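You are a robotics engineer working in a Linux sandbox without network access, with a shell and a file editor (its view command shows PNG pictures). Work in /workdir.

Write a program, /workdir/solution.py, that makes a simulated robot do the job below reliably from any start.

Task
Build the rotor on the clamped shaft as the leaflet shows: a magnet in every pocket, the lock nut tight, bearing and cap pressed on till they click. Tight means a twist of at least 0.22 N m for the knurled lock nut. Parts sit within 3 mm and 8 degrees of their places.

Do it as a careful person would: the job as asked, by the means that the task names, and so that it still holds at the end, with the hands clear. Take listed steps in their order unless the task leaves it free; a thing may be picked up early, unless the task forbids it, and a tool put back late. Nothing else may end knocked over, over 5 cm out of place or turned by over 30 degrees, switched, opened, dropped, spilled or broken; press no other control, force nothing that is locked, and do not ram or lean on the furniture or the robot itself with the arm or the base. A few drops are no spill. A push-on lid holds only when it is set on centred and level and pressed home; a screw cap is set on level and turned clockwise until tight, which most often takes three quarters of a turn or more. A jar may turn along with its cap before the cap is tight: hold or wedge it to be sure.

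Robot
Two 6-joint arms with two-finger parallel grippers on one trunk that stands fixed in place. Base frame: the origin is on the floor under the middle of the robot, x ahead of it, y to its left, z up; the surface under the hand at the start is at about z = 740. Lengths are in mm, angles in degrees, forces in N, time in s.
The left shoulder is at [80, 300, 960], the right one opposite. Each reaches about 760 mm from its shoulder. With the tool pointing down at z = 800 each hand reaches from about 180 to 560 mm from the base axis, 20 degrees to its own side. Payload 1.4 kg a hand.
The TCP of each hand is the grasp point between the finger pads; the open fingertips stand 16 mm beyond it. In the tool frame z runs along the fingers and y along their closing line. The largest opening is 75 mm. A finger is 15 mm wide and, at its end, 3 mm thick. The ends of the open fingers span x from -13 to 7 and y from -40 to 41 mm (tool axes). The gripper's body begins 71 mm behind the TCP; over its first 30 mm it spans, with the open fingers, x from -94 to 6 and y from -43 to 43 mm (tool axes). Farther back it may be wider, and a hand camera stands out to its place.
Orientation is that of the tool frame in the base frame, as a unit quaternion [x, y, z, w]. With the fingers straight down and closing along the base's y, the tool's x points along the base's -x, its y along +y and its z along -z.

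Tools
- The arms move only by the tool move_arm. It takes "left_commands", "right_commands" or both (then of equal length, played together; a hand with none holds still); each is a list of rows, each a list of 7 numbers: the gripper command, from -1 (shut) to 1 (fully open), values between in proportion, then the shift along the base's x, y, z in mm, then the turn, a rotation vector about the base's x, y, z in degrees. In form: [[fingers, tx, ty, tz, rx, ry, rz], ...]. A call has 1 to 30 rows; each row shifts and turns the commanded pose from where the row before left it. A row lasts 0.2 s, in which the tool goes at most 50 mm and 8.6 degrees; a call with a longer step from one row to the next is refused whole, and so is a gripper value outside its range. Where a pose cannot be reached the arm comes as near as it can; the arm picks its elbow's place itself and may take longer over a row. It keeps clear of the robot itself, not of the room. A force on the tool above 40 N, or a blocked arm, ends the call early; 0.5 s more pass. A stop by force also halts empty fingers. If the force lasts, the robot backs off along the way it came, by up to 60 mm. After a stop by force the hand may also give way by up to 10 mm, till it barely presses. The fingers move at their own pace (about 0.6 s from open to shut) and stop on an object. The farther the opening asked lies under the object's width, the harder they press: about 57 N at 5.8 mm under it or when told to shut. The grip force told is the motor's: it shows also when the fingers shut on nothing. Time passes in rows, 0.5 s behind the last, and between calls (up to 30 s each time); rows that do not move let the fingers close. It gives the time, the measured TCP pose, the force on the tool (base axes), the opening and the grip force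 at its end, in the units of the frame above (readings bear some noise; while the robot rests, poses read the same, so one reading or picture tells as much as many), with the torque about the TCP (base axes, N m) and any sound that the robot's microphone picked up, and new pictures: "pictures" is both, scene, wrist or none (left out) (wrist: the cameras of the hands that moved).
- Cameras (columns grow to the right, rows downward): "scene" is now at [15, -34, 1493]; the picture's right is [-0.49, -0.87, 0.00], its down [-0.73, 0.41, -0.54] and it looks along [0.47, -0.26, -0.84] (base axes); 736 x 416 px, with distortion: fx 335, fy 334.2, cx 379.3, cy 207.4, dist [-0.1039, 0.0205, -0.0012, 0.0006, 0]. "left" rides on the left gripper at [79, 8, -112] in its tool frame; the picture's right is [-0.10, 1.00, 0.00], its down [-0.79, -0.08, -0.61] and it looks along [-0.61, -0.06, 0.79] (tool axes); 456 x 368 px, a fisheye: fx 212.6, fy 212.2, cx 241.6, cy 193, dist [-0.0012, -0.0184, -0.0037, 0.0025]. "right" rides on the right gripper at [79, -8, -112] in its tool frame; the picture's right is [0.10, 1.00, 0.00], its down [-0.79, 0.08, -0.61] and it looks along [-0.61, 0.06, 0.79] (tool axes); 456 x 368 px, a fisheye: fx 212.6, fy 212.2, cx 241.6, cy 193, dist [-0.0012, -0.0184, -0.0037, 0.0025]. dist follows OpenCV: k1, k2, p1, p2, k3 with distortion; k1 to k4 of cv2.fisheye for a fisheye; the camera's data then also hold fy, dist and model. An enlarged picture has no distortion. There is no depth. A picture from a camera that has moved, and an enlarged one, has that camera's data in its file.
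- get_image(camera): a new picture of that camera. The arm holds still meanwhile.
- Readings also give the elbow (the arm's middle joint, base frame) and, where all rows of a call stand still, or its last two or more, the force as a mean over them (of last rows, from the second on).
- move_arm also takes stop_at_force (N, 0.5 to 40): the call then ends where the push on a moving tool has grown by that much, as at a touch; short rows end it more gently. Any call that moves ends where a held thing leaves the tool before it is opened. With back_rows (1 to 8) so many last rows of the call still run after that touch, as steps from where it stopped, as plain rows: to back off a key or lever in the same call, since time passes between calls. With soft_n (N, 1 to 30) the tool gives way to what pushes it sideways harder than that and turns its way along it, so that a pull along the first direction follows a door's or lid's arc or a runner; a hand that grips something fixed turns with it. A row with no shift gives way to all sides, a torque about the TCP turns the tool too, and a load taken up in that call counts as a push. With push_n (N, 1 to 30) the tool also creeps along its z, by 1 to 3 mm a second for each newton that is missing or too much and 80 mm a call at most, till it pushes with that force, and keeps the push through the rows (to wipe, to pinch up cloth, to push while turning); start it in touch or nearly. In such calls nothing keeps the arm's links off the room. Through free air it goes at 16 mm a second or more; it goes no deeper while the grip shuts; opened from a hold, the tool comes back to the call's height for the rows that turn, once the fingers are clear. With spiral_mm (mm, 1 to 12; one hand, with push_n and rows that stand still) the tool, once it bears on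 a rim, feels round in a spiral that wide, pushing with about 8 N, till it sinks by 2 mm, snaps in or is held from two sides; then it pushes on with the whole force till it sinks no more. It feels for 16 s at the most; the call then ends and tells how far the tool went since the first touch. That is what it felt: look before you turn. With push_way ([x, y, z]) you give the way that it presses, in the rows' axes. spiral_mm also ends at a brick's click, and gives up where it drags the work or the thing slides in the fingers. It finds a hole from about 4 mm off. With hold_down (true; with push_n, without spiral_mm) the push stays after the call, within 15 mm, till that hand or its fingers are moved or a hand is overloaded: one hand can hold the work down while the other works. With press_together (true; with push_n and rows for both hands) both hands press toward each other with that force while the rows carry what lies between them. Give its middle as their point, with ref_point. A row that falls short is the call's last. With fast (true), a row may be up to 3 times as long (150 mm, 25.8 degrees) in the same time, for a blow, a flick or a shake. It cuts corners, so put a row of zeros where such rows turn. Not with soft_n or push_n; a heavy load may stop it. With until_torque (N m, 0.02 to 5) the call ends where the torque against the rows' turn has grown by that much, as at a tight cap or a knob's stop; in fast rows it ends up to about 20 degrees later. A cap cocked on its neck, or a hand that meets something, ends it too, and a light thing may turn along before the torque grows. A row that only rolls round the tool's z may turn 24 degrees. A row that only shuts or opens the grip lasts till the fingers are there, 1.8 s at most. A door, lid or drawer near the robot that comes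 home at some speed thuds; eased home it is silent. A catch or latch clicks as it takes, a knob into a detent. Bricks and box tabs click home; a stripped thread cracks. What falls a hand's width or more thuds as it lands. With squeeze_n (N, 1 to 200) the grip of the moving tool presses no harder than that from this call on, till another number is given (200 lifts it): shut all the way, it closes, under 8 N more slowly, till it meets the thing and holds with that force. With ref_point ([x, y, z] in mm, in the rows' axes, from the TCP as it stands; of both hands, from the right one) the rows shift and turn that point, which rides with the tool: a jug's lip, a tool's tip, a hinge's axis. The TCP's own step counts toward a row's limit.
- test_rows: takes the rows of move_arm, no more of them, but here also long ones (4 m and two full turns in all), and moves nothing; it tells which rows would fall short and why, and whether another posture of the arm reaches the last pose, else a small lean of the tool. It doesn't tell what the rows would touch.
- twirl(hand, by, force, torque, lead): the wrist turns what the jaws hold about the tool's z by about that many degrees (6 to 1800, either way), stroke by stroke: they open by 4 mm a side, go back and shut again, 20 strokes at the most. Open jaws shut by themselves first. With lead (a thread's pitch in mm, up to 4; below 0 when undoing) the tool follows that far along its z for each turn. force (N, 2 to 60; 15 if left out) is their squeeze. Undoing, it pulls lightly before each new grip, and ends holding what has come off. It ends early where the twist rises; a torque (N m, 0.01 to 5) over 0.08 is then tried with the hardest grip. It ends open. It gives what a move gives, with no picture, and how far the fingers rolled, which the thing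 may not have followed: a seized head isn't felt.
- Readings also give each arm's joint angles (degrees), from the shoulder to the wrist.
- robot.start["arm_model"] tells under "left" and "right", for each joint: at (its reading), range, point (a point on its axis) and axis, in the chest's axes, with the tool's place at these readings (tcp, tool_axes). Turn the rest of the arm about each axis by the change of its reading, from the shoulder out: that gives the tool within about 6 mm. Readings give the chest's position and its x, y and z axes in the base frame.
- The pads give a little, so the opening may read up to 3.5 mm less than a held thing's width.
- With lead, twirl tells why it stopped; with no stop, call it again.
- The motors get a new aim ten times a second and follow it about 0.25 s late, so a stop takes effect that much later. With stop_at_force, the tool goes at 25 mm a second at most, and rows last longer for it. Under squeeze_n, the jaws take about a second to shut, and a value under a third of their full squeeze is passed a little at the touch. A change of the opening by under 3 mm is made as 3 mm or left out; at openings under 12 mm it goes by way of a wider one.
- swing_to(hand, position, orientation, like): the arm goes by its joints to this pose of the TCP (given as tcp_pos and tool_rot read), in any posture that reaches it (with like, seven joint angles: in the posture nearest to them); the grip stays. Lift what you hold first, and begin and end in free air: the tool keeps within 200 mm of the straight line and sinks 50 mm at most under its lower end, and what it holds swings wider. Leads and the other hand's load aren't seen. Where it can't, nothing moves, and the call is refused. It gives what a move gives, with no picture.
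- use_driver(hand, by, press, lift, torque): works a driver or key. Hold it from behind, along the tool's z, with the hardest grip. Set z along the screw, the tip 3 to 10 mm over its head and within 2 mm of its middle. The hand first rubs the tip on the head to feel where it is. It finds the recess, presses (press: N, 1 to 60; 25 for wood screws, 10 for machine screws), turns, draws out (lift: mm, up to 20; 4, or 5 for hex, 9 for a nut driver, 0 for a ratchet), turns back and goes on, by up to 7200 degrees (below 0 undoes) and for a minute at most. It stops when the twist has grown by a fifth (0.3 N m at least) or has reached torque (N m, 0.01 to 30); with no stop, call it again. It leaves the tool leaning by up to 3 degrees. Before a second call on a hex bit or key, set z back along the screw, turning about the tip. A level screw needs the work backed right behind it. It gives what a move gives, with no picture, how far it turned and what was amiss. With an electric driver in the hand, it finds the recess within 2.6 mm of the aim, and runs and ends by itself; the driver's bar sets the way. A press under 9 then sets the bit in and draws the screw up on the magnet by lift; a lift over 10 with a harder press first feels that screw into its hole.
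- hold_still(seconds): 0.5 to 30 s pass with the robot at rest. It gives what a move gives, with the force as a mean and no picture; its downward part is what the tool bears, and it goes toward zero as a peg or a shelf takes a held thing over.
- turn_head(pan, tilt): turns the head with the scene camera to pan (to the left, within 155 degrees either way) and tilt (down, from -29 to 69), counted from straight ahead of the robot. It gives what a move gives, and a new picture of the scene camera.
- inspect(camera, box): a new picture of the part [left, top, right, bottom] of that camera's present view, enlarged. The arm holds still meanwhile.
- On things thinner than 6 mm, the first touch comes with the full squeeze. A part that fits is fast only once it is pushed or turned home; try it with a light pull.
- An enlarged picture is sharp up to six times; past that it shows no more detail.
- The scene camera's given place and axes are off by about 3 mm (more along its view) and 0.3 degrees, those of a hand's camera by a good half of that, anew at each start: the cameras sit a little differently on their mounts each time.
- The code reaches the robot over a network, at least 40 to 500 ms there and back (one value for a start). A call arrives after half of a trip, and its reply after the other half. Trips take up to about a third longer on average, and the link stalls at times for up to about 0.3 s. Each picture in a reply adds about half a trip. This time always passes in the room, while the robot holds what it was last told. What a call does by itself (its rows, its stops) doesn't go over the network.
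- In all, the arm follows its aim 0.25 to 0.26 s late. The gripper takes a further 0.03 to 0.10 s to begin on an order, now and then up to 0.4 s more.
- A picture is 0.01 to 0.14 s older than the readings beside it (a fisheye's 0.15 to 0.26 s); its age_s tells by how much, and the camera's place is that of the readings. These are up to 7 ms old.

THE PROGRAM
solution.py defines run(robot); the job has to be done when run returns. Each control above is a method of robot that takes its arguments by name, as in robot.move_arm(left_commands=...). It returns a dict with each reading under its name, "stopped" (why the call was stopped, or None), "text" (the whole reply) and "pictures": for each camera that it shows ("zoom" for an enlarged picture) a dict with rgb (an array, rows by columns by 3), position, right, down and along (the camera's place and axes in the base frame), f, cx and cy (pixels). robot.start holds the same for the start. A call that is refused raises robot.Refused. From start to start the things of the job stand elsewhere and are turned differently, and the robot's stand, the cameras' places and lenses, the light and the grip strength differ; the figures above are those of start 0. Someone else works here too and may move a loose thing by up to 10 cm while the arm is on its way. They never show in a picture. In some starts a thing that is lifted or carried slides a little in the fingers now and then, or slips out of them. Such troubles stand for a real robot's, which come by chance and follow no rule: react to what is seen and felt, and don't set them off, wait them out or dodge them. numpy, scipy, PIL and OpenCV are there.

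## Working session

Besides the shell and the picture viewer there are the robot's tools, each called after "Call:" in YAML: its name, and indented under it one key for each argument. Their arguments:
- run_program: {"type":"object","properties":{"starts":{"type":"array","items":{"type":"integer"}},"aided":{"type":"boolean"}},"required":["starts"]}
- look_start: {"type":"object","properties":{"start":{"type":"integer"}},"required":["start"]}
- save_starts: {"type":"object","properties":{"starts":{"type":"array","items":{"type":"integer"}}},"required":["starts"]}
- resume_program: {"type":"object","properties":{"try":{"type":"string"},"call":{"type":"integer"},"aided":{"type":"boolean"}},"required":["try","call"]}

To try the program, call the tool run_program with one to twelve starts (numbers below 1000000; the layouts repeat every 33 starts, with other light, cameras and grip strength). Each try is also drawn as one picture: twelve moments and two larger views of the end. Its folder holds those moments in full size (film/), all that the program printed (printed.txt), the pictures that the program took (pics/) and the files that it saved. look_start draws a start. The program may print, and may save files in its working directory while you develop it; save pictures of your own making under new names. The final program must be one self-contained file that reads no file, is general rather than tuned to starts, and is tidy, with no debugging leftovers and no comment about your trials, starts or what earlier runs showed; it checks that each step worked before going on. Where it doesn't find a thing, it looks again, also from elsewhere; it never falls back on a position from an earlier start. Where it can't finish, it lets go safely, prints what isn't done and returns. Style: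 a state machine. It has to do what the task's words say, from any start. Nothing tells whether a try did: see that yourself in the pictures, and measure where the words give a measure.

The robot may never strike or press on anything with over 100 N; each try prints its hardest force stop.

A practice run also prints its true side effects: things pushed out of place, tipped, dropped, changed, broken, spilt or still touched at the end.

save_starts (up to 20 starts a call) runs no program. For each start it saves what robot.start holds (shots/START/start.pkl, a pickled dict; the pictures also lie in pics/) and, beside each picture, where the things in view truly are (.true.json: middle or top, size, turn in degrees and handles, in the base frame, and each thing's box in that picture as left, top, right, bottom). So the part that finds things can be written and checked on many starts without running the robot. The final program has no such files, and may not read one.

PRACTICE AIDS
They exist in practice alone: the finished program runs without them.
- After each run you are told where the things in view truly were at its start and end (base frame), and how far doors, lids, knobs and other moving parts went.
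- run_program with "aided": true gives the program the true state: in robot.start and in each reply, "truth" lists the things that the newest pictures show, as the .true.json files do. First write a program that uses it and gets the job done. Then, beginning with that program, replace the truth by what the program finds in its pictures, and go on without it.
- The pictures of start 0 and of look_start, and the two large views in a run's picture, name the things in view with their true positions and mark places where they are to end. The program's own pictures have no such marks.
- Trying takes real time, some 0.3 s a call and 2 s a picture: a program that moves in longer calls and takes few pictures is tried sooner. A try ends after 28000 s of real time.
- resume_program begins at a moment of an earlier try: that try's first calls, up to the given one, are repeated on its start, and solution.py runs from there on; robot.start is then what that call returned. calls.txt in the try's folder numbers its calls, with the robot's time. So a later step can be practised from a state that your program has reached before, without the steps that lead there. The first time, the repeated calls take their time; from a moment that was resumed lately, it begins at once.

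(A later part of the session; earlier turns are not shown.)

```bash
mkdir -p /workdir/src; cd /workdir; cat > src/p1_geometry.py <<'EOF'
import cv2
import numpy as np
from scipy.optimize import least_squares
from scipy.spatial.transform import Rotation

# ------------------------------------------------------------------ geometry
# Lengths are in mm and angles in degrees. Poses are 4 x 4 matrices.

UP = np.array([0.0, 0.0, 1.0])


def unit(v):
    return np.asarray(v, float) / (np.linalg.norm(v) + 1e-12)


def wrap(angle):
    return (angle + 180.0) % 360.0 - 180.0


def heading(v):
    return float(np.degrees(np.arctan2(v[1], v[0])))


def shift(x=0.0, y=0.0, z=0.0):
    pose = np.eye(4)
    pose[:3, 3] = x, y, z
    return pose


def _about(i, j, angle):
    pose = np.eye(4)
    c, s = np.cos(np.radians(angle)), np.sin(np.radians(angle))
    pose[i, i], pose[i, j], pose[j, i], pose[j, j] = c, -s, s, c
    return pose


def rot_x(angle):
    return _about(1, 2, angle)


def rot_y(angle):
    return _about(2, 0, angle)


def rot_z(angle):
    return _about(0, 1, angle)


def make_pose(rotation, position):
    pose = np.eye(4)
    pose[:3, :3], pose[:3, 3] = rotation, position
    return pose


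def inv(pose):
    return make_pose(pose[:3, :3].T, -pose[:3, :3].T @ pose[:3, 3])


def pos(pose):
    return pose[:3, 3].copy()


def apply(pose, points):
    return np.asarray(points, float) @ pose[:3, :3].T + pose[:3, 3]


def yaw_of(pose):
    return heading(pose[:3, 0])


def tilt_of(pose):
    return float(np.degrees(np.arccos(np.clip(pose[2, 2], -1, 1))))


def upright(position, yaw=0.0):
    return shift(*position) @ rot_z(yaw)


def nudge(pose, step):
    """The pose shifted by step[:3] and turned about its origin by the rotation vector step[3:]."""
    turn = cv2.Rodrigues(np.radians(np.asarray(step[3:6], float)))[0]
    return make_pose(turn @ pose[:3, :3], pose[:3, 3] + step[:3])


def step_between(a, b):
    """The step that nudges pose a onto pose b."""
    turn = Rotation.from_matrix(b[:3, :3] @ a[:3, :3].T).as_rotvec(degrees=True)
    return np.r_[b[:3, 3] - a[:3, 3], turn]


def raised(pose, height):
    return shift(z=height) @ pose


def tool_pose(position, facing, lean=0.0):
    """Fingers down and tipped by lean towards the heading facing; the hand camera trails behind."""
    return shift(*position) @ rot_z(facing) @ rot_y(180.0 - lean)


# ---------------------------------------------------------------- kinematics

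UPPER_ARM, FOREARM, FOREARM_BEND, WRIST = 264.0, 252.25, -13.76, 74.0
FLANGE_TO_TCP = shift(44.0, 0.0, 166.2)
JOINT_LOW = np.array([-148.0, -88.0, 4.0, -86.0, 4.0, -116.0])
JOINT_HIGH = np.array([173.0, 118.0, 173.0, 85.5, 176.0, 116.0])


def shoulder(side):
    return np.array([60.0, 300.0 * side, 960.0])


def forward(side, q):
    """TCP pose for six joint angles; side is 1 for the left arm and -1 for the right."""
    return (shift(*shoulder(side)) @ rot_z(-side * q[0]) @ shift(20.0) @ rot_y(q[1]) @ shift(z=UPPER_ARM)
            @ rot_y(q[2] + FOREARM_BEND) @ shift(z=FOREARM) @ rot_y(q[3] - FOREARM_BEND) @ shift(z=WRIST)
            @ rot_x(side * (90.0 - q[4])) @ rot_z(-side * q[5]) @ FLANGE_TO_TCP)


def inverse(side, pose):
    """Joint angles for a TCP pose, or None where the arm is too short."""
    wrist = pos(pose @ inv(FLANGE_TO_TCP)) - shoulder(side)
    pan = heading(wrist)
    local = rot_z(-pan) @ pose
    swing = -np.degrees(np.arcsin(np.clip(local[1, 2], -1, 1)))
    pitch = np.degrees(np.arctan2(local[0, 2], local[2, 2])) % 360.0
    roll = yaw_of(inv(rot_y(pitch) @ rot_x(swing)) @ local)
    out = np.hypot(wrist[0], wrist[1]) - 20.0 - WRIST * np.sin(np.radians(pitch))
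    up = wrist[2] - WRIST * np.cos(np.radians(pitch))
    cosine = (out ** 2 + up ** 2 - UPPER_ARM ** 2 - FOREARM ** 2) / (2 * UPPER_ARM * FOREARM)
    if abs(cosine) > 1.0:
        return None
    bend = np.arccos(cosine)
    lift = np.degrees(np.arctan2(out, up) - np.arctan2(FOREARM * np.sin(bend), UPPER_ARM + FOREARM * cosine))
    elbow = np.degrees(bend) - FOREARM_BEND
    return np.array([-side * pan, lift, elbow, pitch - lift - elbow, 90.0 - side * swing, -side * roll])


EOF
cat > src/p2_vision.py <<'EOF'
# -------------------------------------------------------------------- vision
# A model is an array of edge points, one a row: position, tangent, outward
# direction, the colour channel that shows the edge, and the sign of that
# channel's change going outward (0 for either).

BRIGHT, GREEN, RED, YELLOW, ANY = range(5)


def line(a, b, out, channel, sign, count=8, trim=0.1):
    a, b = np.array(a, float), np.array(b, float)
    points = a + np.linspace(trim, 1 - trim, count)[:, None] * (b - a)
    return np.c_[points, np.tile(np.r_[unit(b - a), out, channel, sign], (count, 1))]


def ring(radius, z, channel, sign, count=36, arc=(0.0, 360.0)):
    angle = np.radians(arc[0] + (np.arange(count) + 0.5) / count * (arc[1] - arc[0]))
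    c, s, o = np.cos(angle), np.sin(angle), np.zeros(count)
    return np.c_[radius * c, radius * s, o + z, -s, c, o, c, s, o, o + channel, o + sign]


def rectangle(half_x, half_y, z, channel, sign, spacing=3.0):
    sides = []
    for k, (a, b) in enumerate([(half_x, half_y), (half_y, half_x)] * 2):
        edge = line([a, -b, z], [a, b, z], [1, 0, 0], channel, sign, max(2, round(2 * b / spacing)), min(0.3, 1 / b))
        sides.append(placed(rot_z(90 * k), edge))
    return np.vstack(sides)


def flanks(radius, low, high, eye, channel=ANY, sign=0, count=8):
    """The two lines that bound an upright cylinder as seen from eye."""
    half = np.degrees(np.arccos(min(radius / (np.hypot(eye[0], eye[1]) + 1e-9), 1.0)))
    edge = line([radius, 0, low], [radius, 0, high], [1, 0, 0], channel, sign, count, 0.0)
    return np.vstack([placed(rot_z(heading(eye) + way * half), edge) for way in (1, -1)])


def placed(pose, edges):
    turn = pose[:3, :3].T
    return np.c_[edges[:, :3] @ turn + pose[:3, 3], edges[:, 3:6] @ turn, edges[:, 6:9] @ turn, edges[:, 9:]]


def camera_pose(picture):
    u, _, v = np.linalg.svd(np.array([picture["right"], picture["down"], picture["along"]], float).T)
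    return make_pose(u @ v, picture["position"])


def lens_pixels(picture, points):
    """Where points, given in the camera's frame, show in a picture of any of the lens models."""
    points = np.atleast_2d(points)
    x, y = points[:, 0] / np.maximum(points[:, 2], 1e-3), points[:, 1] / np.maximum(points[:, 2], 1e-3)
    r = np.hypot(x, y) + 1e-12
    if picture.get("model") == "fisheye":
        angle = np.arctan(r)
        scale = angle * (1 + sum(k * angle ** (2 * i + 2) for i, k in enumerate(picture["dist"]))) / r
    elif "dist" in picture:
        scale = 1 + picture["dist"][0] * r ** 2 + picture["dist"][1] * r ** 4
    else:
        scale = 1.0
    return np.c_[picture["f"] * x * scale + picture["cx"], picture["f"] * y * scale + picture["cy"]]


class Shot:
    """An undistorted picture, with the pose of its camera."""

    def __init__(self, picture, pose):
        self.rgb, self.f, self.cx, self.cy = picture["rgb"], picture["f"], picture["cx"], picture["cy"]
        self.pose = pose
        self.height, self.width = self.rgb.shape[:2]
        smooth = cv2.GaussianBlur(self.rgb.astype(np.float32), (0, 0), 0.7)
        r, g, b = np.log(smooth + 12).transpose(2, 0, 1)
        self.channels = np.stack([np.log(smooth.mean(2) + 25), 2.5 * (g - 0.7 * r - 0.3 * b),
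                                  1.5 * (r - g), 0.6 * (r + g) - 1.2 * b], -1)
        self._slopes = {}

    def eye(self, frame):
        """The camera's place in the given frame."""
        return apply(inv(frame), pos(self.pose))

    def pixels(self, points):
        local = (np.atleast_2d(points) - self.pose[:3, 3]) @ self.pose[:3, :3]
        return self.f * local[:, :2] / local[:, 2:] + [self.cx, self.cy]

    def ray(self, pixel):
        return unit(self.pose[:3, :3] @ [(pixel[0] - self.cx) / self.f, (pixel[1] - self.cy) / self.f, 1.0])

    def on_level(self, pixel, z):
        ray = self.ray(pixel)
        return pos(self.pose) + ray * (z - self.pose[2, 3]) / ray[2]

    def scale(self, point):
        """Pixels a millimetre at that point."""
        return self.f / apply(inv(self.pose), point)[2]

    def inside(self, pixels, margin=2):
        return ((pixels > margin) & (pixels < [self.width - 1 - margin, self.height - 1 - margin])).all(1)

    def sample(self, points):
        at = self.pixels(points).astype(np.float32)[None]
        return cv2.remap(self.channels, at[..., 0], at[..., 1], cv2.INTER_LINEAR, borderMode=cv2.BORDER_REPLICATE)[0]

    def project(self, edges):
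        """Pixels and outward normals of edge points."""
        at = self.pixels(edges[:, :3])
        along = self.pixels(edges[:, :3] + 0.05 * edges[:, 3:6]) - at
        out = self.pixels(edges[:, :3] + 0.05 * edges[:, 6:9]) - at
        normal = np.c_[along[:, 1], -along[:, 0]] / (np.linalg.norm(along, axis=1)[:, None] + 1e-12)
        return at, normal * np.where((normal * out).sum(1) < 0, -1, 1)[:, None]

    def slopes(self, blur):
        if blur not in self._slopes:
            soft = cv2.GaussianBlur(self.channels, (0, 0), blur)
            dx, dy = cv2.Sobel(soft, -1, 1, 0) * blur / 8, cv2.Sobel(soft, -1, 0, 1) * blur / 8
            size = np.hypot(dx, dy) + 0.05
            self._slopes[blur] = (dx / size).transpose(2, 0, 1).copy(), (dy / size).transpose(2, 0, 1).copy()
        return self._slopes[blur]

    def votes(self, edges, reach, blur):
        """How well the edges match at each shift within reach (pixels): scores, x shifts, y shifts."""
        dx, dy = self.slopes(blur)
        stride = max(1, int(blur / 1.2))
        offsets = [np.arange(-int(r / stride), int(r / stride) + 1) * stride for r in np.broadcast_to(reach, 2)]
        score = np.zeros((len(offsets[1]), len(offsets[0])), np.float32)
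        at, normals = self.project(edges)
        for (x, y), (nx, ny), (channel, sign) in zip(np.round(at).astype(int), normals.tolist(),
                                                     edges[:, 9:].astype(int).tolist()):
            i0, i1 = np.searchsorted(offsets[0], [-x, self.width - x])
            j0, j1 = np.searchsorted(offsets[1], [-y, self.height - y])
            if i1 > i0 and j1 > j0:
                part = (BRIGHT if channel == ANY else channel,
                        slice(y + offsets[1][j0], y + offsets[1][j1 - 1] + 1, stride),
                        slice(x + offsets[0][i0], x + offsets[0][i1 - 1] + 1, stride))
                match = dx[part] * nx + dy[part] * ny
                score[j0:j1, i0:i1] += match * sign if sign else np.abs(match) - 0.2
        return score / len(edges), offsets[0], offsets[1]

    def probe(self, edges, reach, floor=0.02):
        """The picture's edge nearest to each model point along its normal: pixels, normals, weights."""
        at, normal = self.project(edges)
        offsets = np.arange(-reach - 1, reach + 1.01, 0.5)
        across = np.c_[-normal[:, 1], normal[:, 0]]
        profile = 0
        for aside in (-1.2, 0.0, 1.2):
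            xy = (at[:, None] + offsets[None, :, None] * normal[:, None] + aside * across[:, None]).astype(np.float32)
            profile = profile + cv2.remap(self.channels, xy[..., 0], xy[..., 1], cv2.INTER_LINEAR,
                                          borderMode=cv2.BORDER_REPLICATE) / 3
        slopes, offsets = (profile[:, 4:] - profile[:, :-4]) / 2, offsets[2:-2]
        rows, channel, sign = np.arange(len(at)), edges[:, 9].astype(int), edges[:, 10:]
        slope = slopes[rows, :, np.minimum(channel, YELLOW)]
        slope = np.where(sign == 0, np.abs(slope), slope * sign)
        slope = np.where((channel == ANY)[:, None], np.linalg.norm(slopes[..., :2], axis=2), slope)
        middle = slope[:, 1:-1]
        peaks = (middle >= slope[:, :-2]) & (middle > slope[:, 2:]) & (middle > floor)
        merit = peaks * middle * np.exp(-0.5 * (offsets[1:-1] / (0.7 * reach)) ** 2)
        best = merit.argmax(1) + 1
        a, b, c = slope[rows, best - 1], slope[rows, best], slope[rows, best + 1]
        offset = offsets[best] + 0.5 * np.clip(0.5 * (a - c) / np.minimum(a - 2 * b + c, -1e-9), -1, 1)
        weight = peaks.any(1) * self.inside(at) * np.minimum(b / (3 * floor), 1)
        return at + offset[:, None] * normal, normal, weight


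class Match:
    """A fitted pose, the share of the model's points that lie on edges, and the spread of the six unknowns."""

    def __init__(self, pose, share, spread, hits=None):
        self.pose, self.share, self.spread, self.hits = pose, share, spread, hits


def fit(shot, edges, pose, sigma, reaches=(6, 4, 3, 2, 2), prior=None):
    """Fits a model's pose to a shot. sigma is how far the pose may be from prior, along and about its own axes."""
    prior = pose if prior is None else prior
    stiffness = np.diag(1 / np.asarray(sigma, float) ** 2)
    state = step_between(np.eye(4), inv(prior) @ pose)

    def pose_at(x):
        return prior @ nudge(np.eye(4), x)

    for reach in reaches:
        found, normal, trust = shot.probe(placed(pose_at(state), edges), reach)

        def misses(x):
            return ((shot.pixels(apply(pose_at(x), edges[:, :3])) - found) * normal).sum(1)

        miss = misses(state)
        jacobian = np.stack([(misses(state + 1e-3 * e) - miss) / 1e-3 for e in np.eye(6)], 1)
        change = np.zeros(6)
        for _ in range(6):
            weight = trust / (1 + ((miss + jacobian @ change) / max(0.7, 0.3 * reach)) ** 2) ** 2
            normal_matrix = (jacobian * weight[:, None]).T @ jacobian + stiffness
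            change = -np.linalg.solve(normal_matrix, jacobian.T @ (weight * miss) + stiffness @ state)
        state = state + change
        hits = (trust > 0) & (np.abs(miss + jacobian @ change) < 1.3)
    return Match(pose_at(state), hits.mean(), np.sqrt(np.diag(np.linalg.inv(normal_matrix))), hits)


def search(shot, edges, poses, reach, blur=2.0, count=1, apart=20):
    """Slides the model over the shot, for each of the poses. Gives the best places as (score, pose)."""
    results = [shot.votes(placed(pose, edges), reach, blur) for pose in poses]
    scores = np.array([result[0] for result in results])
    which, score, (_, xs, ys) = scores.argmax(0), scores.max(0), results[0]
    found = []
    for _ in range(count):
        j, i = np.unravel_index(score.argmax(), score.shape)
        pose = poses[which[j, i]]
        middle = apply(pose, edges[:, :3].mean(0))
        moved = shot.on_level(shot.pixels(middle)[0] + [xs[i], ys[j]], middle[2])
        found.append((float(score[j, i]), shift(*(moved - middle)) @ pose))
        score[np.hypot(xs[None] - xs[i], ys[:, None] - ys[j]) < apart] = -1.0
    return found


EOF
cat > src/p3_head.py <<'EOF'
# --------------------------------------------------------------- head camera

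TABLE = 740.0


class Head:
    """The scene camera. Its enlarged pictures are redrawn as if it looked straight down."""

    def __init__(self, robot):
        self.robot = robot
        self.picture = None

    def aim(self, pan=0.0, tilt=60.0):
        self.picture = self.robot.turn_head(pan=pan, tilt=tilt)["pictures"]["scene"]

    def zoom(self, points):
        """An enlarged shot that takes in the given points."""
        height, width = self.picture["rgb"].shape[:2]
        at = lens_pixels(self.picture, apply(inv(camera_pose(self.picture)), points))
        low = np.clip(at.min(0), 0, [width - 12, height - 12])
        high = np.clip(at.max(0), low + 12, [width, height])
        picture = self.robot.inspect(camera="scene", box=[*map(float, low), *map(float, high)])["pictures"]["zoom"]
        return Shot(picture, camera_pose(picture))

    def close_up(self, point, radius):
        corners = [[x, y, z] for x in (-radius, radius) for y in (-radius, radius) for z in (-5, 5)]
        return self.zoom(np.asarray(point) + corners)

    def overview(self, xs=(130, 830), ys=(-780, 620), tiles=(3, 3)):
        """The bench from above, one pixel a millimetre."""
        eye = pos(camera_pose(self.picture))
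        pose = make_pose([[0, -1, 0], [-1, 0, 0], [0, 0, -1]], eye)
        y, x = np.meshgrid(np.arange(ys[1], ys[0], -1.0), np.arange(xs[1], xs[0], -1.0))
        ground = np.stack([x, y, np.full_like(x, TABLE + 10)], -1)
        rgb = np.zeros((*x.shape, 3), np.uint8)
        for rows in np.array_split(np.arange(x.shape[0]), tiles[0]):
            for columns in np.array_split(np.arange(x.shape[1]), tiles[1]):
                tile = np.s_[rows[0]:rows[-1] + 1, columns[0]:columns[-1] + 1]
                points = ground[tile].reshape(-1, 3)
                shot = self.zoom(points[::97])
                at = shot.pixels(points).reshape(len(rows), len(columns), 2).astype(np.float32)
                rgb[tile] = cv2.remap(shot.rgb, at[..., 0], at[..., 1], cv2.INTER_LINEAR,
                                      borderMode=cv2.BORDER_REPLICATE)
        return Shot({"rgb": rgb, "f": eye[2] - TABLE - 10, "cx": ys[1] - eye[1], "cy": xs[1] - eye[0]}, pose)


EOF
cat > build.sh <<'EOF'
#!/bin/sh
cd /workdir; cat src/p*.py > dev/core.py
EOF
chmod +x build.sh; ./build.sh
cat > solution.py <<'EOF'
import sys,pickle; sys.path.insert(0,'/workdir/dev')
from core import *
def run(robot):
    for h,sg in (('left',1),('right',-1)):
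        T=tool_pose([130,560*sg,960],75*sg); q=inverse(sg,T)
        robot.swing_to(hand=h,position=list(pos(T)),orientation=list(Rotation.from_matrix(T[:3,:3]).as_quat()),like=[q[0],q[1],0,*q[2:]])
    H=Head(robot); H.aim(); s=H.overview()
    pickle.dump((dict(rgb=s.rgb,f=s.f,cx=s.cx,cy=s.cy),s.pose),open('ov.pkl','wb')); cv2.imwrite('ov.png',s.rgb[...,::-1])
EOF
```

```text
(no output)
```

Call:
run_program:
  starts: [0,1,2,3,4,5,6,7,8,9]

```text
start 0: the program ran to its end; ended at 6 s after 12 calls; force stops 0; side effects: none; picture: runs/008_start0/film.png
truly, at the start (base frame, mm): balance disc middle [652.0, -313.0, 759.0], turned -107.0 degrees; rotor core middle [558.0, 27.0, 753.0], turned -82.0 degrees; magnet block middle [341.0, 199.0, 759.0], turned -82.0 degrees; magnet block middle [348.0, 153.0, 759.0], turned -82.0 degrees; magnet block middle [354.0, 108.0, 759.0], turned -82.0 degrees; magnet block middle [361.0, 62.0, 759.0], turned -82.0 degrees; magnet block middle [395.0, 207.0, 759.0], turned -82.0 degrees; magnet block middle [402.0, 161.0, 759.0], turned -82.0 degrees; balance disc middle [625.0, -404.0, 759.0], turned -107.0 degrees; rotor core middle [614.0, -528.0, 758.0], turned -132.0 degrees; magnet block middle [409.0, 116.0, 759.0], turned -82.0 degrees; magnet block middle [415.0, 70.0, 759.0], turned -82.0 degrees; magnet block middle [450.0, 215.0, 759.0], turned -82.0 degrees; magnet block middle [456.0, 169.0, 759.0], turned -82.0 degrees; magnet block middle [463.0, 124.0, 759.0], turned -82.0 degrees; magnet block middle [470.0, 78.0, 759.0], turned -82.0 degrees
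truly, at the end (base frame, mm): balance disc middle [652.0, -313.0, 759.0], turned -107.0 degrees; rotor core middle [558.0, 27.0, 753.0], turned -82.0 degrees; magnet block middle [341.0, 199.0, 759.0], turned -82.0 degrees; magnet block middle [348.0, 153.0, 759.0], turned -82.0 degrees; magnet block middle [354.0, 108.0, 759.0], turned -82.0 degrees; magnet block middle [361.0, 62.0, 759.0], turned -82.0 degrees; magnet block middle [395.0, 207.0, 759.0], turned -82.0 degrees; magnet block middle [402.0, 161.0, 759.0], turned -82.0 degrees; balance disc middle [625.0, -404.0, 759.0], turned -107.0 degrees; rotor core middle [614.0, -528.0, 758.0], turned -132.0 degrees; magnet block middle [409.0, 116.0, 759.0], turned -82.0 degrees; magnet block middle [415.0, 70.0, 759.0], turned -82.0 degrees; magnet block middle [450.0, 215.0, 759.0], turned -82.0 degrees; magnet block middle [456.0, 169.0, 759.0], turned -82.0 degrees; magnet block middle [463.0, 124.0, 759.0], turned -82.0 degrees; magnet block middle [470.0, 78.0, 759.0], turned -82.0 degrees

start 1: the program ran to its end; ended at 12 s after 12 calls; force stops 0; side effects: none; picture: runs/008_start1/film.png
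truly, at the start (base frame, mm): balance disc middle [495.0, -304.0, 759.0], turned -88.0 degrees; rotor core middle [244.0, -306.0, 753.0], turned -48.0 degrees; magnet block middle [397.0, 166.0, 759.0], turned -82.0 degrees; magnet block middle [403.0, 120.0, 759.0], turned -82.0 degrees; magnet block middle [409.0, 75.0, 759.0], turned -82.0 degrees; magnet block middle [415.0, 29.0, 759.0], turned -82.0 degrees; magnet block middle [451.0, 173.0, 759.0], turned -82.0 degrees; magnet block middle [457.0, 127.0, 759.0], turned -82.0 degrees; balance disc middle [498.0, -399.0, 759.0], turned -88.0 degrees; rotor core middle [365.0, -306.0, 757.0], turned -72.0 degrees; magnet block middle [463.0, 82.0, 759.0], turned -82.0 degrees; magnet block middle [469.0, 36.0, 759.0], turned -82.0 degrees; magnet block middle [506.0, 180.0, 759.0], turned -82.0 degrees; magnet block middle [512.0, 135.0, 759.0], turned -82.0 degrees; magnet block middle [518.0, 89.0, 759.0], turned -82.0 degrees; magnet block middle [524.0, 44.0, 759.0], turned -82.0 degrees
truly, at the end (base frame, mm): balance disc middle [495.0, -304.0, 759.0], turned -88.0 degrees; rotor core middle [244.0, -306.0, 753.0], turned -48.0 degrees; magnet block middle [397.0, 166.0, 759.0], turned -82.0 degrees; magnet block middle [403.0, 120.0, 759.0], turned -82.0 degrees; magnet block middle [409.0, 75.0, 759.0], turned -82.0 degrees; magnet block middle [415.0, 29.0, 759.0], turned -82.0 degrees; magnet block middle [451.0, 173.0, 759.0], turned -82.0 degrees; magnet block middle [457.0, 127.0, 759.0], turned -82.0 degrees; balance disc middle [498.0, -399.0, 759.0], turned -88.0 degrees; rotor core middle [365.0, -306.0, 757.0], turned -72.0 degrees; magnet block middle [463.0, 82.0, 759.0], turned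 -82.0 degrees; magnet block middle [469.0, 36.0, 759.0], turned -82.0 degrees; magnet block middle [506.0, 180.0, 759.0], turned -82.0 degrees; magnet block middle [512.0, 135.0, 759.0], turned -82.0 degrees; magnet block middle [518.0, 89.0, 759.0], turned -82.0 degrees; magnet block middle [524.0, 44.0, 759.0], turned -82.0 degrees

start 2: the program ran to its end; ended at 8 s after 12 calls; force stops 0; side effects: none; picture: runs/008_start2/film.png
truly, at the start (base frame, mm): balance disc middle [521.0, -217.0, 759.0], turned -90.0 degrees; rotor core middle [263.0, -183.0, 753.0], turned -12.0 degrees; magnet block middle [489.0, 313.0, 759.0], turned -118.0 degrees; magnet block middle [468.0, 272.0, 759.0], turned -118.0 degrees; magnet block middle [447.0, 231.0, 759.0], turned -118.0 degrees; magnet block middle [425.0, 190.0, 759.0], turned -118.0 degrees; magnet block middle [538.0, 287.0, 759.0], turned -118.0 degrees; magnet block middle [517.0, 246.0, 759.0], turned -118.0 degrees; balance disc middle [521.0, -312.0, 759.0], turned -90.0 degrees; rotor core middle [627.0, -414.0, 753.0], turned 53.0 degrees; magnet block middle [495.0, 206.0, 759.0], turned -118.0 degrees; magnet block middle [474.0, 165.0, 759.0], turned -118.0 degrees; magnet block middle [587.0, 262.0, 759.0], turned -118.0 degrees; magnet block middle [565.0, 221.0, 759.0], turned -118.0 degrees; magnet block middle [544.0, 180.0, 759.0], turned -118.0 degrees; magnet block middle [523.0, 139.0, 759.0], turned -118.0 degrees
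truly, at the end (base frame, mm): balance disc middle [521.0, -217.0, 759.0], turned -90.0 degrees; rotor core middle [263.0, -183.0, 753.0], turned -12.0 degrees; magnet block middle [489.0, 313.0, 759.0], turned -118.0 degrees; magnet block middle [468.0, 272.0, 759.0], turned -118.0 degrees; magnet block middle [447.0, 231.0, 759.0], turned -118.0 degrees; magnet block middle [425.0, 190.0, 759.0], turned -118.0 degrees; magnet block middle [538.0, 287.0, 759.0], turned -118.0 degrees; magnet block middle [517.0, 246.0, 759.0], turned -118.0 degrees; balance disc middle [521.0, -312.0, 759.0], turned -90.0 degrees; rotor core middle [627.0, -414.0, 753.0], turned 53.0 degrees; magnet block middle [495.0, 206.0, 759.0], turned -118.0 degrees; magnet block middle [474.0, 165.0, 759.0], turned -118.0 degrees; magnet block middle [587.0, 262.0, 759.0], turned -118.0 degrees; magnet block middle [565.0, 221.0, 759.0], turned -118.0 degrees; magnet block middle [544.0, 180.0, 759.0], turned -118.0 degrees; magnet block middle [523.0, 139.0, 759.0], turned -118.0 degrees

start 3: the program ran to its end; ended at 7 s after 12 calls; force stops 0; side effects: none; picture: runs/008_start3/film.png
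truly, at the start (base frame, mm): balance disc middle [521.0, -317.0, 759.0], turned -90.0 degrees; rotor core middle [260.0, -381.0, 753.0], turned -82.0 degrees; magnet block middle [347.0, 132.0, 759.0], turned -112.0 degrees; magnet block middle [330.0, 89.0, 759.0], turned -112.0 degrees; magnet block middle [313.0, 46.0, 759.0], turned -112.0 degrees; magnet block middle [295.0, 4.0, 759.0], turned -112.0 degrees; magnet block middle [398.0, 111.0, 759.0], turned -112.0 degrees; magnet block middle [381.0, 68.0, 759.0], turned -112.0 degrees; balance disc middle [521.0, -412.0, 759.0], turned -90.0 degrees; rotor core middle [706.0, -489.0, 753.0], turned 143.0 degrees; magnet block middle [364.0, 26.0, 759.0], turned -112.0 degrees; magnet block middle [346.0, -17.0, 759.0], turned -112.0 degrees; magnet block middle [449.0, 91.0, 759.0], turned -112.0 degrees; magnet block middle [432.0, 48.0, 759.0], turned -112.0 degrees; magnet block middle [415.0, 5.0, 759.0], turned -112.0 degrees; magnet block middle [397.0, -38.0, 759.0], turned -112.0 degrees
truly, at the end (base frame, mm): balance disc middle [521.0, -317.0, 759.0], turned -90.0 degrees; rotor core middle [260.0, -381.0, 753.0], turned -82.0 degrees; magnet block middle [347.0, 132.0, 759.0], turned -112.0 degrees; magnet block middle [330.0, 89.0, 759.0], turned -112.0 degrees; magnet block middle [313.0, 46.0, 759.0], turned -112.0 degrees; magnet block middle [295.0, 4.0, 759.0], turned -112.0 degrees; magnet block middle [398.0, 111.0, 759.0], turned -112.0 degrees; magnet block middle [381.0, 68.0, 759.0], turned -112.0 degrees; balance disc middle [521.0, -412.0, 759.0], turned -90.0 degrees; rotor core middle [706.0, -489.0, 753.0], turned 143.0 degrees; magnet block middle [364.0, 26.0, 759.0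], turned -112.0 degrees; magnet block middle [346.0, -17.0, 759.0], turned -112.0 degrees; magnet block middle [449.0, 91.0, 759.0], turned -112.0 degrees; magnet block middle [432.0, 48.0, 759.0], turned -112.0 degrees; magnet block middle [415.0, 5.0, 759.0], turned -112.0 degrees; magnet block middle [397.0, -38.0, 759.0], turned -112.0 degrees

start 4: the program ran to its end; ended at 7 s after 12 calls; force stops 0; side effects: none; picture: runs/008_start4/film.png
truly, at the start (base frame, mm): balance disc middle [485.0, -173.0, 759.0], turned -88.0 degrees; rotor core middle [450.0, -550.0, 753.0], turned -142.0 degrees; magnet block middle [553.0, 281.0, 759.0], turned -120.0 degrees; magnet block middle [530.0, 241.0, 759.0], turned -120.0 degrees; magnet block middle [507.0, 201.0, 759.0], turned -120.0 degrees; magnet block middle [484.0, 161.0, 759.0], turned -120.0 degrees; magnet block middle [600.0, 254.0, 759.0], turned -120.0 degrees; magnet block middle [578.0, 214.0, 759.0], turned -120.0 degrees; balance disc middle [489.0, -268.0, 759.0], turned -88.0 degrees; rotor core middle [524.0, -367.0, 758.0], turned 84.0 degrees; magnet block middle [555.0, 174.0, 759.0], turned -120.0 degrees; magnet block middle [532.0, 134.0, 759.0], turned -120.0 degrees; magnet block middle [648.0, 227.0, 759.0], turned -120.0 degrees; magnet block middle [625.0, 187.0, 759.0], turned -120.0 degrees; magnet block middle [603.0, 147.0, 759.0], turned -120.0 degrees; magnet block middle [580.0, 107.0, 759.0], turned -120.0 degrees
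truly, at the end (base frame, mm): balance disc middle [485.0, -173.0, 759.0], turned -88.0 degrees; rotor core middle [450.0, -550.0, 753.0], turned -142.0 degrees; magnet block middle [553.0, 281.0, 759.0], turned -120.0 degrees; magnet block middle [530.0, 241.0, 759.0], turned -120.0 degrees; magnet block middle [507.0, 201.0, 759.0], turned -120.0 degrees; magnet block middle [484.0, 161.0, 759.0], turned -120.0 degrees; magnet block middle [600.0, 254.0, 759.0], turned -120.0 degrees; magnet block middle [578.0, 214.0, 759.0], turned -120.0 degrees; balance disc middle [489.0, -268.0, 759.0], turned -88.0 degrees; rotor core middle [524.0, -367.0, 758.0], turned 84.0 degrees; magnet block middle [555.0, 174.0, 759.0], turned -120.0 degrees; magnet block middle [532.0, 134.0, 759.0], turned -120.0 degrees; magnet block middle [648.0, 227.0, 759.0], turned -120.0 degrees; magnet block middle [625.0, 187.0, 759.0], turned -120.0 degrees; magnet block middle [603.0, 147.0, 759.0], turned -120.0 degrees; magnet block middle [580.0, 107.0, 759.0], turned -120.0 degrees

start 5: the program ran to its end; ended at 7 s after 12 calls; force stops 0; side effects: none; picture: runs/008_start5/film.png
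truly, at the start (base frame, mm): balance disc middle [521.0, -267.0, 759.0], turned -90.0 degrees; rotor core middle [313.0, -110.0, 753.0], turned -64.0 degrees; magnet block middle [381.0, 150.0, 759.0], turned -81.0 degrees; magnet block middle [388.0, 105.0, 759.0], turned -81.0 degrees; magnet block middle [395.0, 60.0, 759.0], turned -81.0 degrees; magnet block middle [403.0, 14.0, 759.0], turned -81.0 degrees; magnet block middle [435.0, 159.0, 759.0], turned -81.0 degrees; magnet block middle [443.0, 114.0, 759.0], turned -81.0 degrees; balance disc middle [521.0, -362.0, 759.0], turned -90.0 degrees; rotor core middle [390.0, -429.0, 756.0], turned -120.0 degrees; magnet block middle [450.0, 68.0, 759.0], turned -81.0 degrees; magnet block middle [457.0, 23.0, 759.0], turned -81.0 degrees; magnet block middle [490.0, 168.0, 759.0], turned -81.0 degrees; magnet block middle [497.0, 122.0, 759.0], turned -81.0 degrees; magnet block middle [504.0, 77.0, 759.0], turned -81.0 degrees; magnet block middle [511.0, 32.0, 759.0], turned -81.0 degrees
truly, at the end (base frame, mm): balance disc middle [521.0, -267.0, 759.0], turned -90.0 degrees; rotor core middle [313.0, -110.0, 753.0], turned -64.0 degrees; magnet block middle [381.0, 150.0, 759.0], turned -81.0 degrees; magnet block middle [388.0, 105.0, 759.0], turned -81.0 degrees; magnet block middle [395.0, 60.0, 759.0], turned -81.0 degrees; magnet block middle [403.0, 14.0, 759.0], turned -81.0 degrees; magnet block middle [435.0, 159.0, 759.0], turned -81.0 degrees; magnet block middle [443.0, 114.0, 759.0], turned -81.0 degrees; balance disc middle [521.0, -362.0, 759.0], turned -90.0 degrees; rotor core middle [390.0, -429.0, 756.0], turned -120.0 degrees; magnet block middle [450.0, 68.0, 759.0], turned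 -81.0 degrees; magnet block middle [457.0, 23.0, 759.0], turned -81.0 degrees; magnet block middle [490.0, 168.0, 759.0], turned -81.0 degrees; magnet block middle [497.0, 122.0, 759.0], turned -81.0 degrees; magnet block middle [504.0, 77.0, 759.0], turned -81.0 degrees; magnet block middle [511.0, 32.0, 759.0], turned -81.0 degrees

start 6: the program ran to its end; ended at 9 s after 12 calls; force stops 0; side effects: none; picture: runs/008_start6/film.png
truly, at the start (base frame, mm): balance disc middle [533.0, -291.0, 759.0], turned -86.0 degrees; rotor core middle [593.0, 0.0, 753.0], turned 39.0 degrees; magnet block middle [359.0, 220.0, 759.0], turned -72.0 degrees; magnet block middle [373.0, 176.0, 759.0], turned -72.0 degrees; magnet block middle [387.0, 133.0, 759.0], turned -72.0 degrees; magnet block middle [402.0, 89.0, 759.0], turned -72.0 degrees; magnet block middle [411.0, 237.0, 759.0], turned -72.0 degrees; magnet block middle [425.0, 194.0, 759.0], turned -72.0 degrees; balance disc middle [541.0, -386.0, 759.0], turned -86.0 degrees; rotor core middle [340.0, -483.0, 753.0], turned 100.0 degrees; magnet block middle [439.0, 150.0, 759.0], turned -72.0 degrees; magnet block middle [454.0, 106.0, 759.0], turned -72.0 degrees; magnet block middle [463.0, 254.0, 759.0], turned -72.0 degrees; magnet block middle [477.0, 211.0, 759.0], turned -72.0 degrees; magnet block middle [492.0, 167.0, 759.0], turned -72.0 degrees; magnet block middle [506.0, 123.0, 759.0], turned -72.0 degrees
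truly, at the end (base frame, mm): balance disc middle [533.0, -291.0, 759.0], turned -86.0 degrees; rotor core middle [593.0, 0.0, 753.0], turned 39.0 degrees; magnet block middle [359.0, 220.0, 759.0], turned -72.0 degrees; magnet block middle [373.0, 176.0, 759.0], turned -72.0 degrees; magnet block middle [387.0, 133.0, 759.0], turned -72.0 degrees; magnet block middle [402.0, 89.0, 759.0], turned -72.0 degrees; magnet block middle [411.0, 237.0, 759.0], turned -72.0 degrees; magnet block middle [425.0, 194.0, 759.0], turned -72.0 degrees; balance disc middle [541.0, -386.0, 759.0], turned -86.0 degrees; rotor core middle [340.0, -483.0, 753.0], turned 100.0 degrees; magnet block middle [439.0, 150.0, 759.0], turned -72.0 degrees; magnet block middle [454.0, 106.0, 759.0], turned -72.0 degrees; magnet block middle [463.0, 254.0, 759.0], turned -72.0 degrees; magnet block middle [477.0, 211.0, 759.0], turned -72.0 degrees; magnet block middle [492.0, 167.0, 759.0], turned -72.0 degrees; magnet block middle [506.0, 123.0, 759.0], turned -72.0 degrees

start 7: the program ran to its end; ended at 8 s after 12 calls; force stops 0; side effects: none; picture: runs/008_start7/film.png
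truly, at the start (base frame, mm): balance disc middle [416.0, -115.0, 759.0], turned -74.0 degrees; rotor core middle [557.0, 78.0, 753.0], turned 84.0 degrees; magnet block middle [476.0, 286.0, 759.0], turned -67.0 degrees; magnet block middle [493.0, 244.0, 759.0], turned -67.0 degrees; magnet block middle [511.0, 201.0, 759.0], turned -67.0 degrees; magnet block middle [529.0, 159.0, 759.0], turned -67.0 degrees; magnet block middle [526.0, 307.0, 759.0], turned -67.0 degrees; magnet block middle [544.0, 265.0, 759.0], turned -67.0 degrees; balance disc middle [442.0, -207.0, 759.0], turned -74.0 degrees; rotor core middle [592.0, -73.0, 753.0], turned -42.0 degrees; magnet block middle [562.0, 222.0, 759.0], turned -67.0 degrees; magnet block middle [580.0, 180.0, 759.0], turned -67.0 degrees; magnet block middle [577.0, 329.0, 759.0], turned -67.0 degrees; magnet block middle [595.0, 286.0, 759.0], turned -67.0 degrees; magnet block middle [613.0, 244.0, 759.0], turned -67.0 degrees; magnet block middle [630.0, 201.0, 759.0], turned -67.0 degrees
truly, at the end (base frame, mm): balance disc middle [416.0, -115.0, 759.0], turned -74.0 degrees; rotor core middle [557.0, 78.0, 753.0], turned 84.0 degrees; magnet block middle [476.0, 286.0, 759.0], turned -67.0 degrees; magnet block middle [493.0, 244.0, 759.0], turned -67.0 degrees; magnet block middle [511.0, 201.0, 759.0], turned -67.0 degrees; magnet block middle [529.0, 159.0, 759.0], turned -67.0 degrees; magnet block middle [526.0, 307.0, 759.0], turned -67.0 degrees; magnet block middle [544.0, 265.0, 759.0], turned -67.0 degrees; balance disc middle [442.0, -207.0, 759.0], turned -74.0 degrees; rotor core middle [592.0, -73.0, 753.0], turned -42.0 degrees; magnet block middle [562.0, 222.0, 759.0], turned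 -67.0 degrees; magnet block middle [580.0, 180.0, 759.0], turned -67.0 degrees; magnet block middle [577.0, 329.0, 759.0], turned -67.0 degrees; magnet block middle [595.0, 286.0, 759.0], turned -67.0 degrees; magnet block middle [613.0, 244.0, 759.0], turned -67.0 degrees; magnet block middle [630.0, 201.0, 759.0], turned -67.0 degrees

start 8: the program ran to its end; ended at 12 s after 12 calls; force stops 0; side effects: none; picture: runs/008_start8/film.png
truly, at the start (base frame, mm): balance disc middle [577.0, -179.0, 759.0], turned -65.0 degrees; rotor core middle [381.0, -16.0, 753.0], turned -140.0 degrees; magnet block middle [391.0, 274.0, 759.0], turned -113.0 degrees; magnet block middle [373.0, 231.0, 759.0], turned -113.0 degrees; magnet block middle [355.0, 189.0, 759.0], turned -113.0 degrees; magnet block middle [337.0, 147.0, 759.0], turned -113.0 degrees; magnet block middle [442.0, 252.0, 759.0], turned -113.0 degrees; magnet block middle [424.0, 210.0, 759.0], turned -113.0 degrees; balance disc middle [617.0, -266.0, 759.0], turned -65.0 degrees; rotor core middle [363.0, -200.0, 753.0], turned -23.0 degrees; magnet block middle [406.0, 167.0, 759.0], turned -113.0 degrees; magnet block middle [388.0, 125.0, 759.0], turned -113.0 degrees; magnet block middle [492.0, 230.0, 759.0], turned -113.0 degrees; magnet block middle [474.0, 188.0, 759.0], turned -113.0 degrees; magnet block middle [456.0, 146.0, 759.0], turned -113.0 degrees; magnet block middle [438.0, 104.0, 759.0], turned -113.0 degrees
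truly, at the end (base frame, mm): balance disc middle [577.0, -179.0, 759.0], turned -65.0 degrees; rotor core middle [381.0, -16.0, 753.0], turned -140.0 degrees; magnet block middle [391.0, 274.0, 759.0], turned -113.0 degrees; magnet block middle [373.0, 231.0, 759.0], turned -113.0 degrees; magnet block middle [355.0, 189.0, 759.0], turned -113.0 degrees; magnet block middle [337.0, 147.0, 759.0], turned -113.0 degrees; magnet block middle [442.0, 252.0, 759.0], turned -113.0 degrees; magnet block middle [424.0, 210.0, 759.0], turned -113.0 degrees; balance disc middle [617.0, -266.0, 759.0], turned -65.0 degrees; rotor core middle [363.0, -200.0, 753.0], turned -23.0 degrees; magnet block middle [406.0, 167.0, 759.0], turned -113.0 degrees; magnet block middle [388.0, 125.0, 759.0], turned -113.0 degrees; magnet block middle [492.0, 230.0, 759.0], turned -113.0 degrees; magnet block middle [474.0, 188.0, 759.0], turned -113.0 degrees; magnet block middle [456.0, 146.0, 759.0], turned -113.0 degrees; magnet block middle [438.0, 104.0, 759.0], turned -113.0 degrees

start 9: the program ran to its end; ended at 9 s after 12 calls; force stops 0; side effects: none; picture: runs/008_start9/film.png
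truly, at the start (base frame, mm): balance disc middle [490.0, -131.0, 759.0], turned -90.0 degrees; rotor core middle [637.0, -189.0, 753.0], turned -101.0 degrees; magnet block middle [412.0, 356.0, 759.0], turned -67.0 degrees; magnet block middle [430.0, 314.0, 759.0], turned -67.0 degrees; magnet block middle [448.0, 271.0, 759.0], turned -67.0 degrees; magnet block middle [466.0, 229.0, 759.0], turned -67.0 degrees; magnet block middle [463.0, 378.0, 759.0], turned -67.0 degrees; magnet block middle [481.0, 335.0, 759.0], turned -67.0 degrees; balance disc middle [490.0, -226.0, 759.0], turned -90.0 degrees; rotor core middle [620.0, -86.0, 753.0], turned -32.0 degrees; magnet block middle [499.0, 293.0, 759.0], turned -67.0 degrees; magnet block middle [516.0, 250.0, 759.0], turned -67.0 degrees; magnet block middle [514.0, 399.0, 759.0], turned -67.0 degrees; magnet block middle [532.0, 356.0, 759.0], turned -67.0 degrees; magnet block middle [549.0, 314.0, 759.0], turned -67.0 degrees; magnet block middle [567.0, 272.0, 759.0], turned -67.0 degrees
truly, at the end (base frame, mm): balance disc middle [490.0, -131.0, 759.0], turned -90.0 degrees; rotor core middle [637.0, -189.0, 753.0], turned -101.0 degrees; magnet block middle [412.0, 356.0, 759.0], turned -67.0 degrees; magnet block middle [430.0, 314.0, 759.0], turned -67.0 degrees; magnet block middle [448.0, 271.0, 759.0], turned -67.0 degrees; magnet block middle [466.0, 229.0, 759.0], turned -67.0 degrees; magnet block middle [463.0, 378.0, 759.0], turned -67.0 degrees; magnet block middle [481.0, 335.0, 759.0], turned -67.0 degrees; balance disc middle [490.0, -226.0, 759.0], turned -90.0 degrees; rotor core middle [620.0, -86.0, 753.0], turned -32.0 degrees; magnet block middle [499.0, 293.0, 759.0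], turned -67.0 degrees; magnet block middle [516.0, 250.0, 759.0], turned -67.0 degrees; magnet block middle [514.0, 399.0, 759.0], turned -67.0 degrees; magnet block middle [532.0, 356.0, 759.0], turned -67.0 degrees; magnet block middle [549.0, 314.0, 759.0], turned -67.0 degrees; magnet block middle [567.0, 272.0, 759.0], turned -67.0 degrees
```

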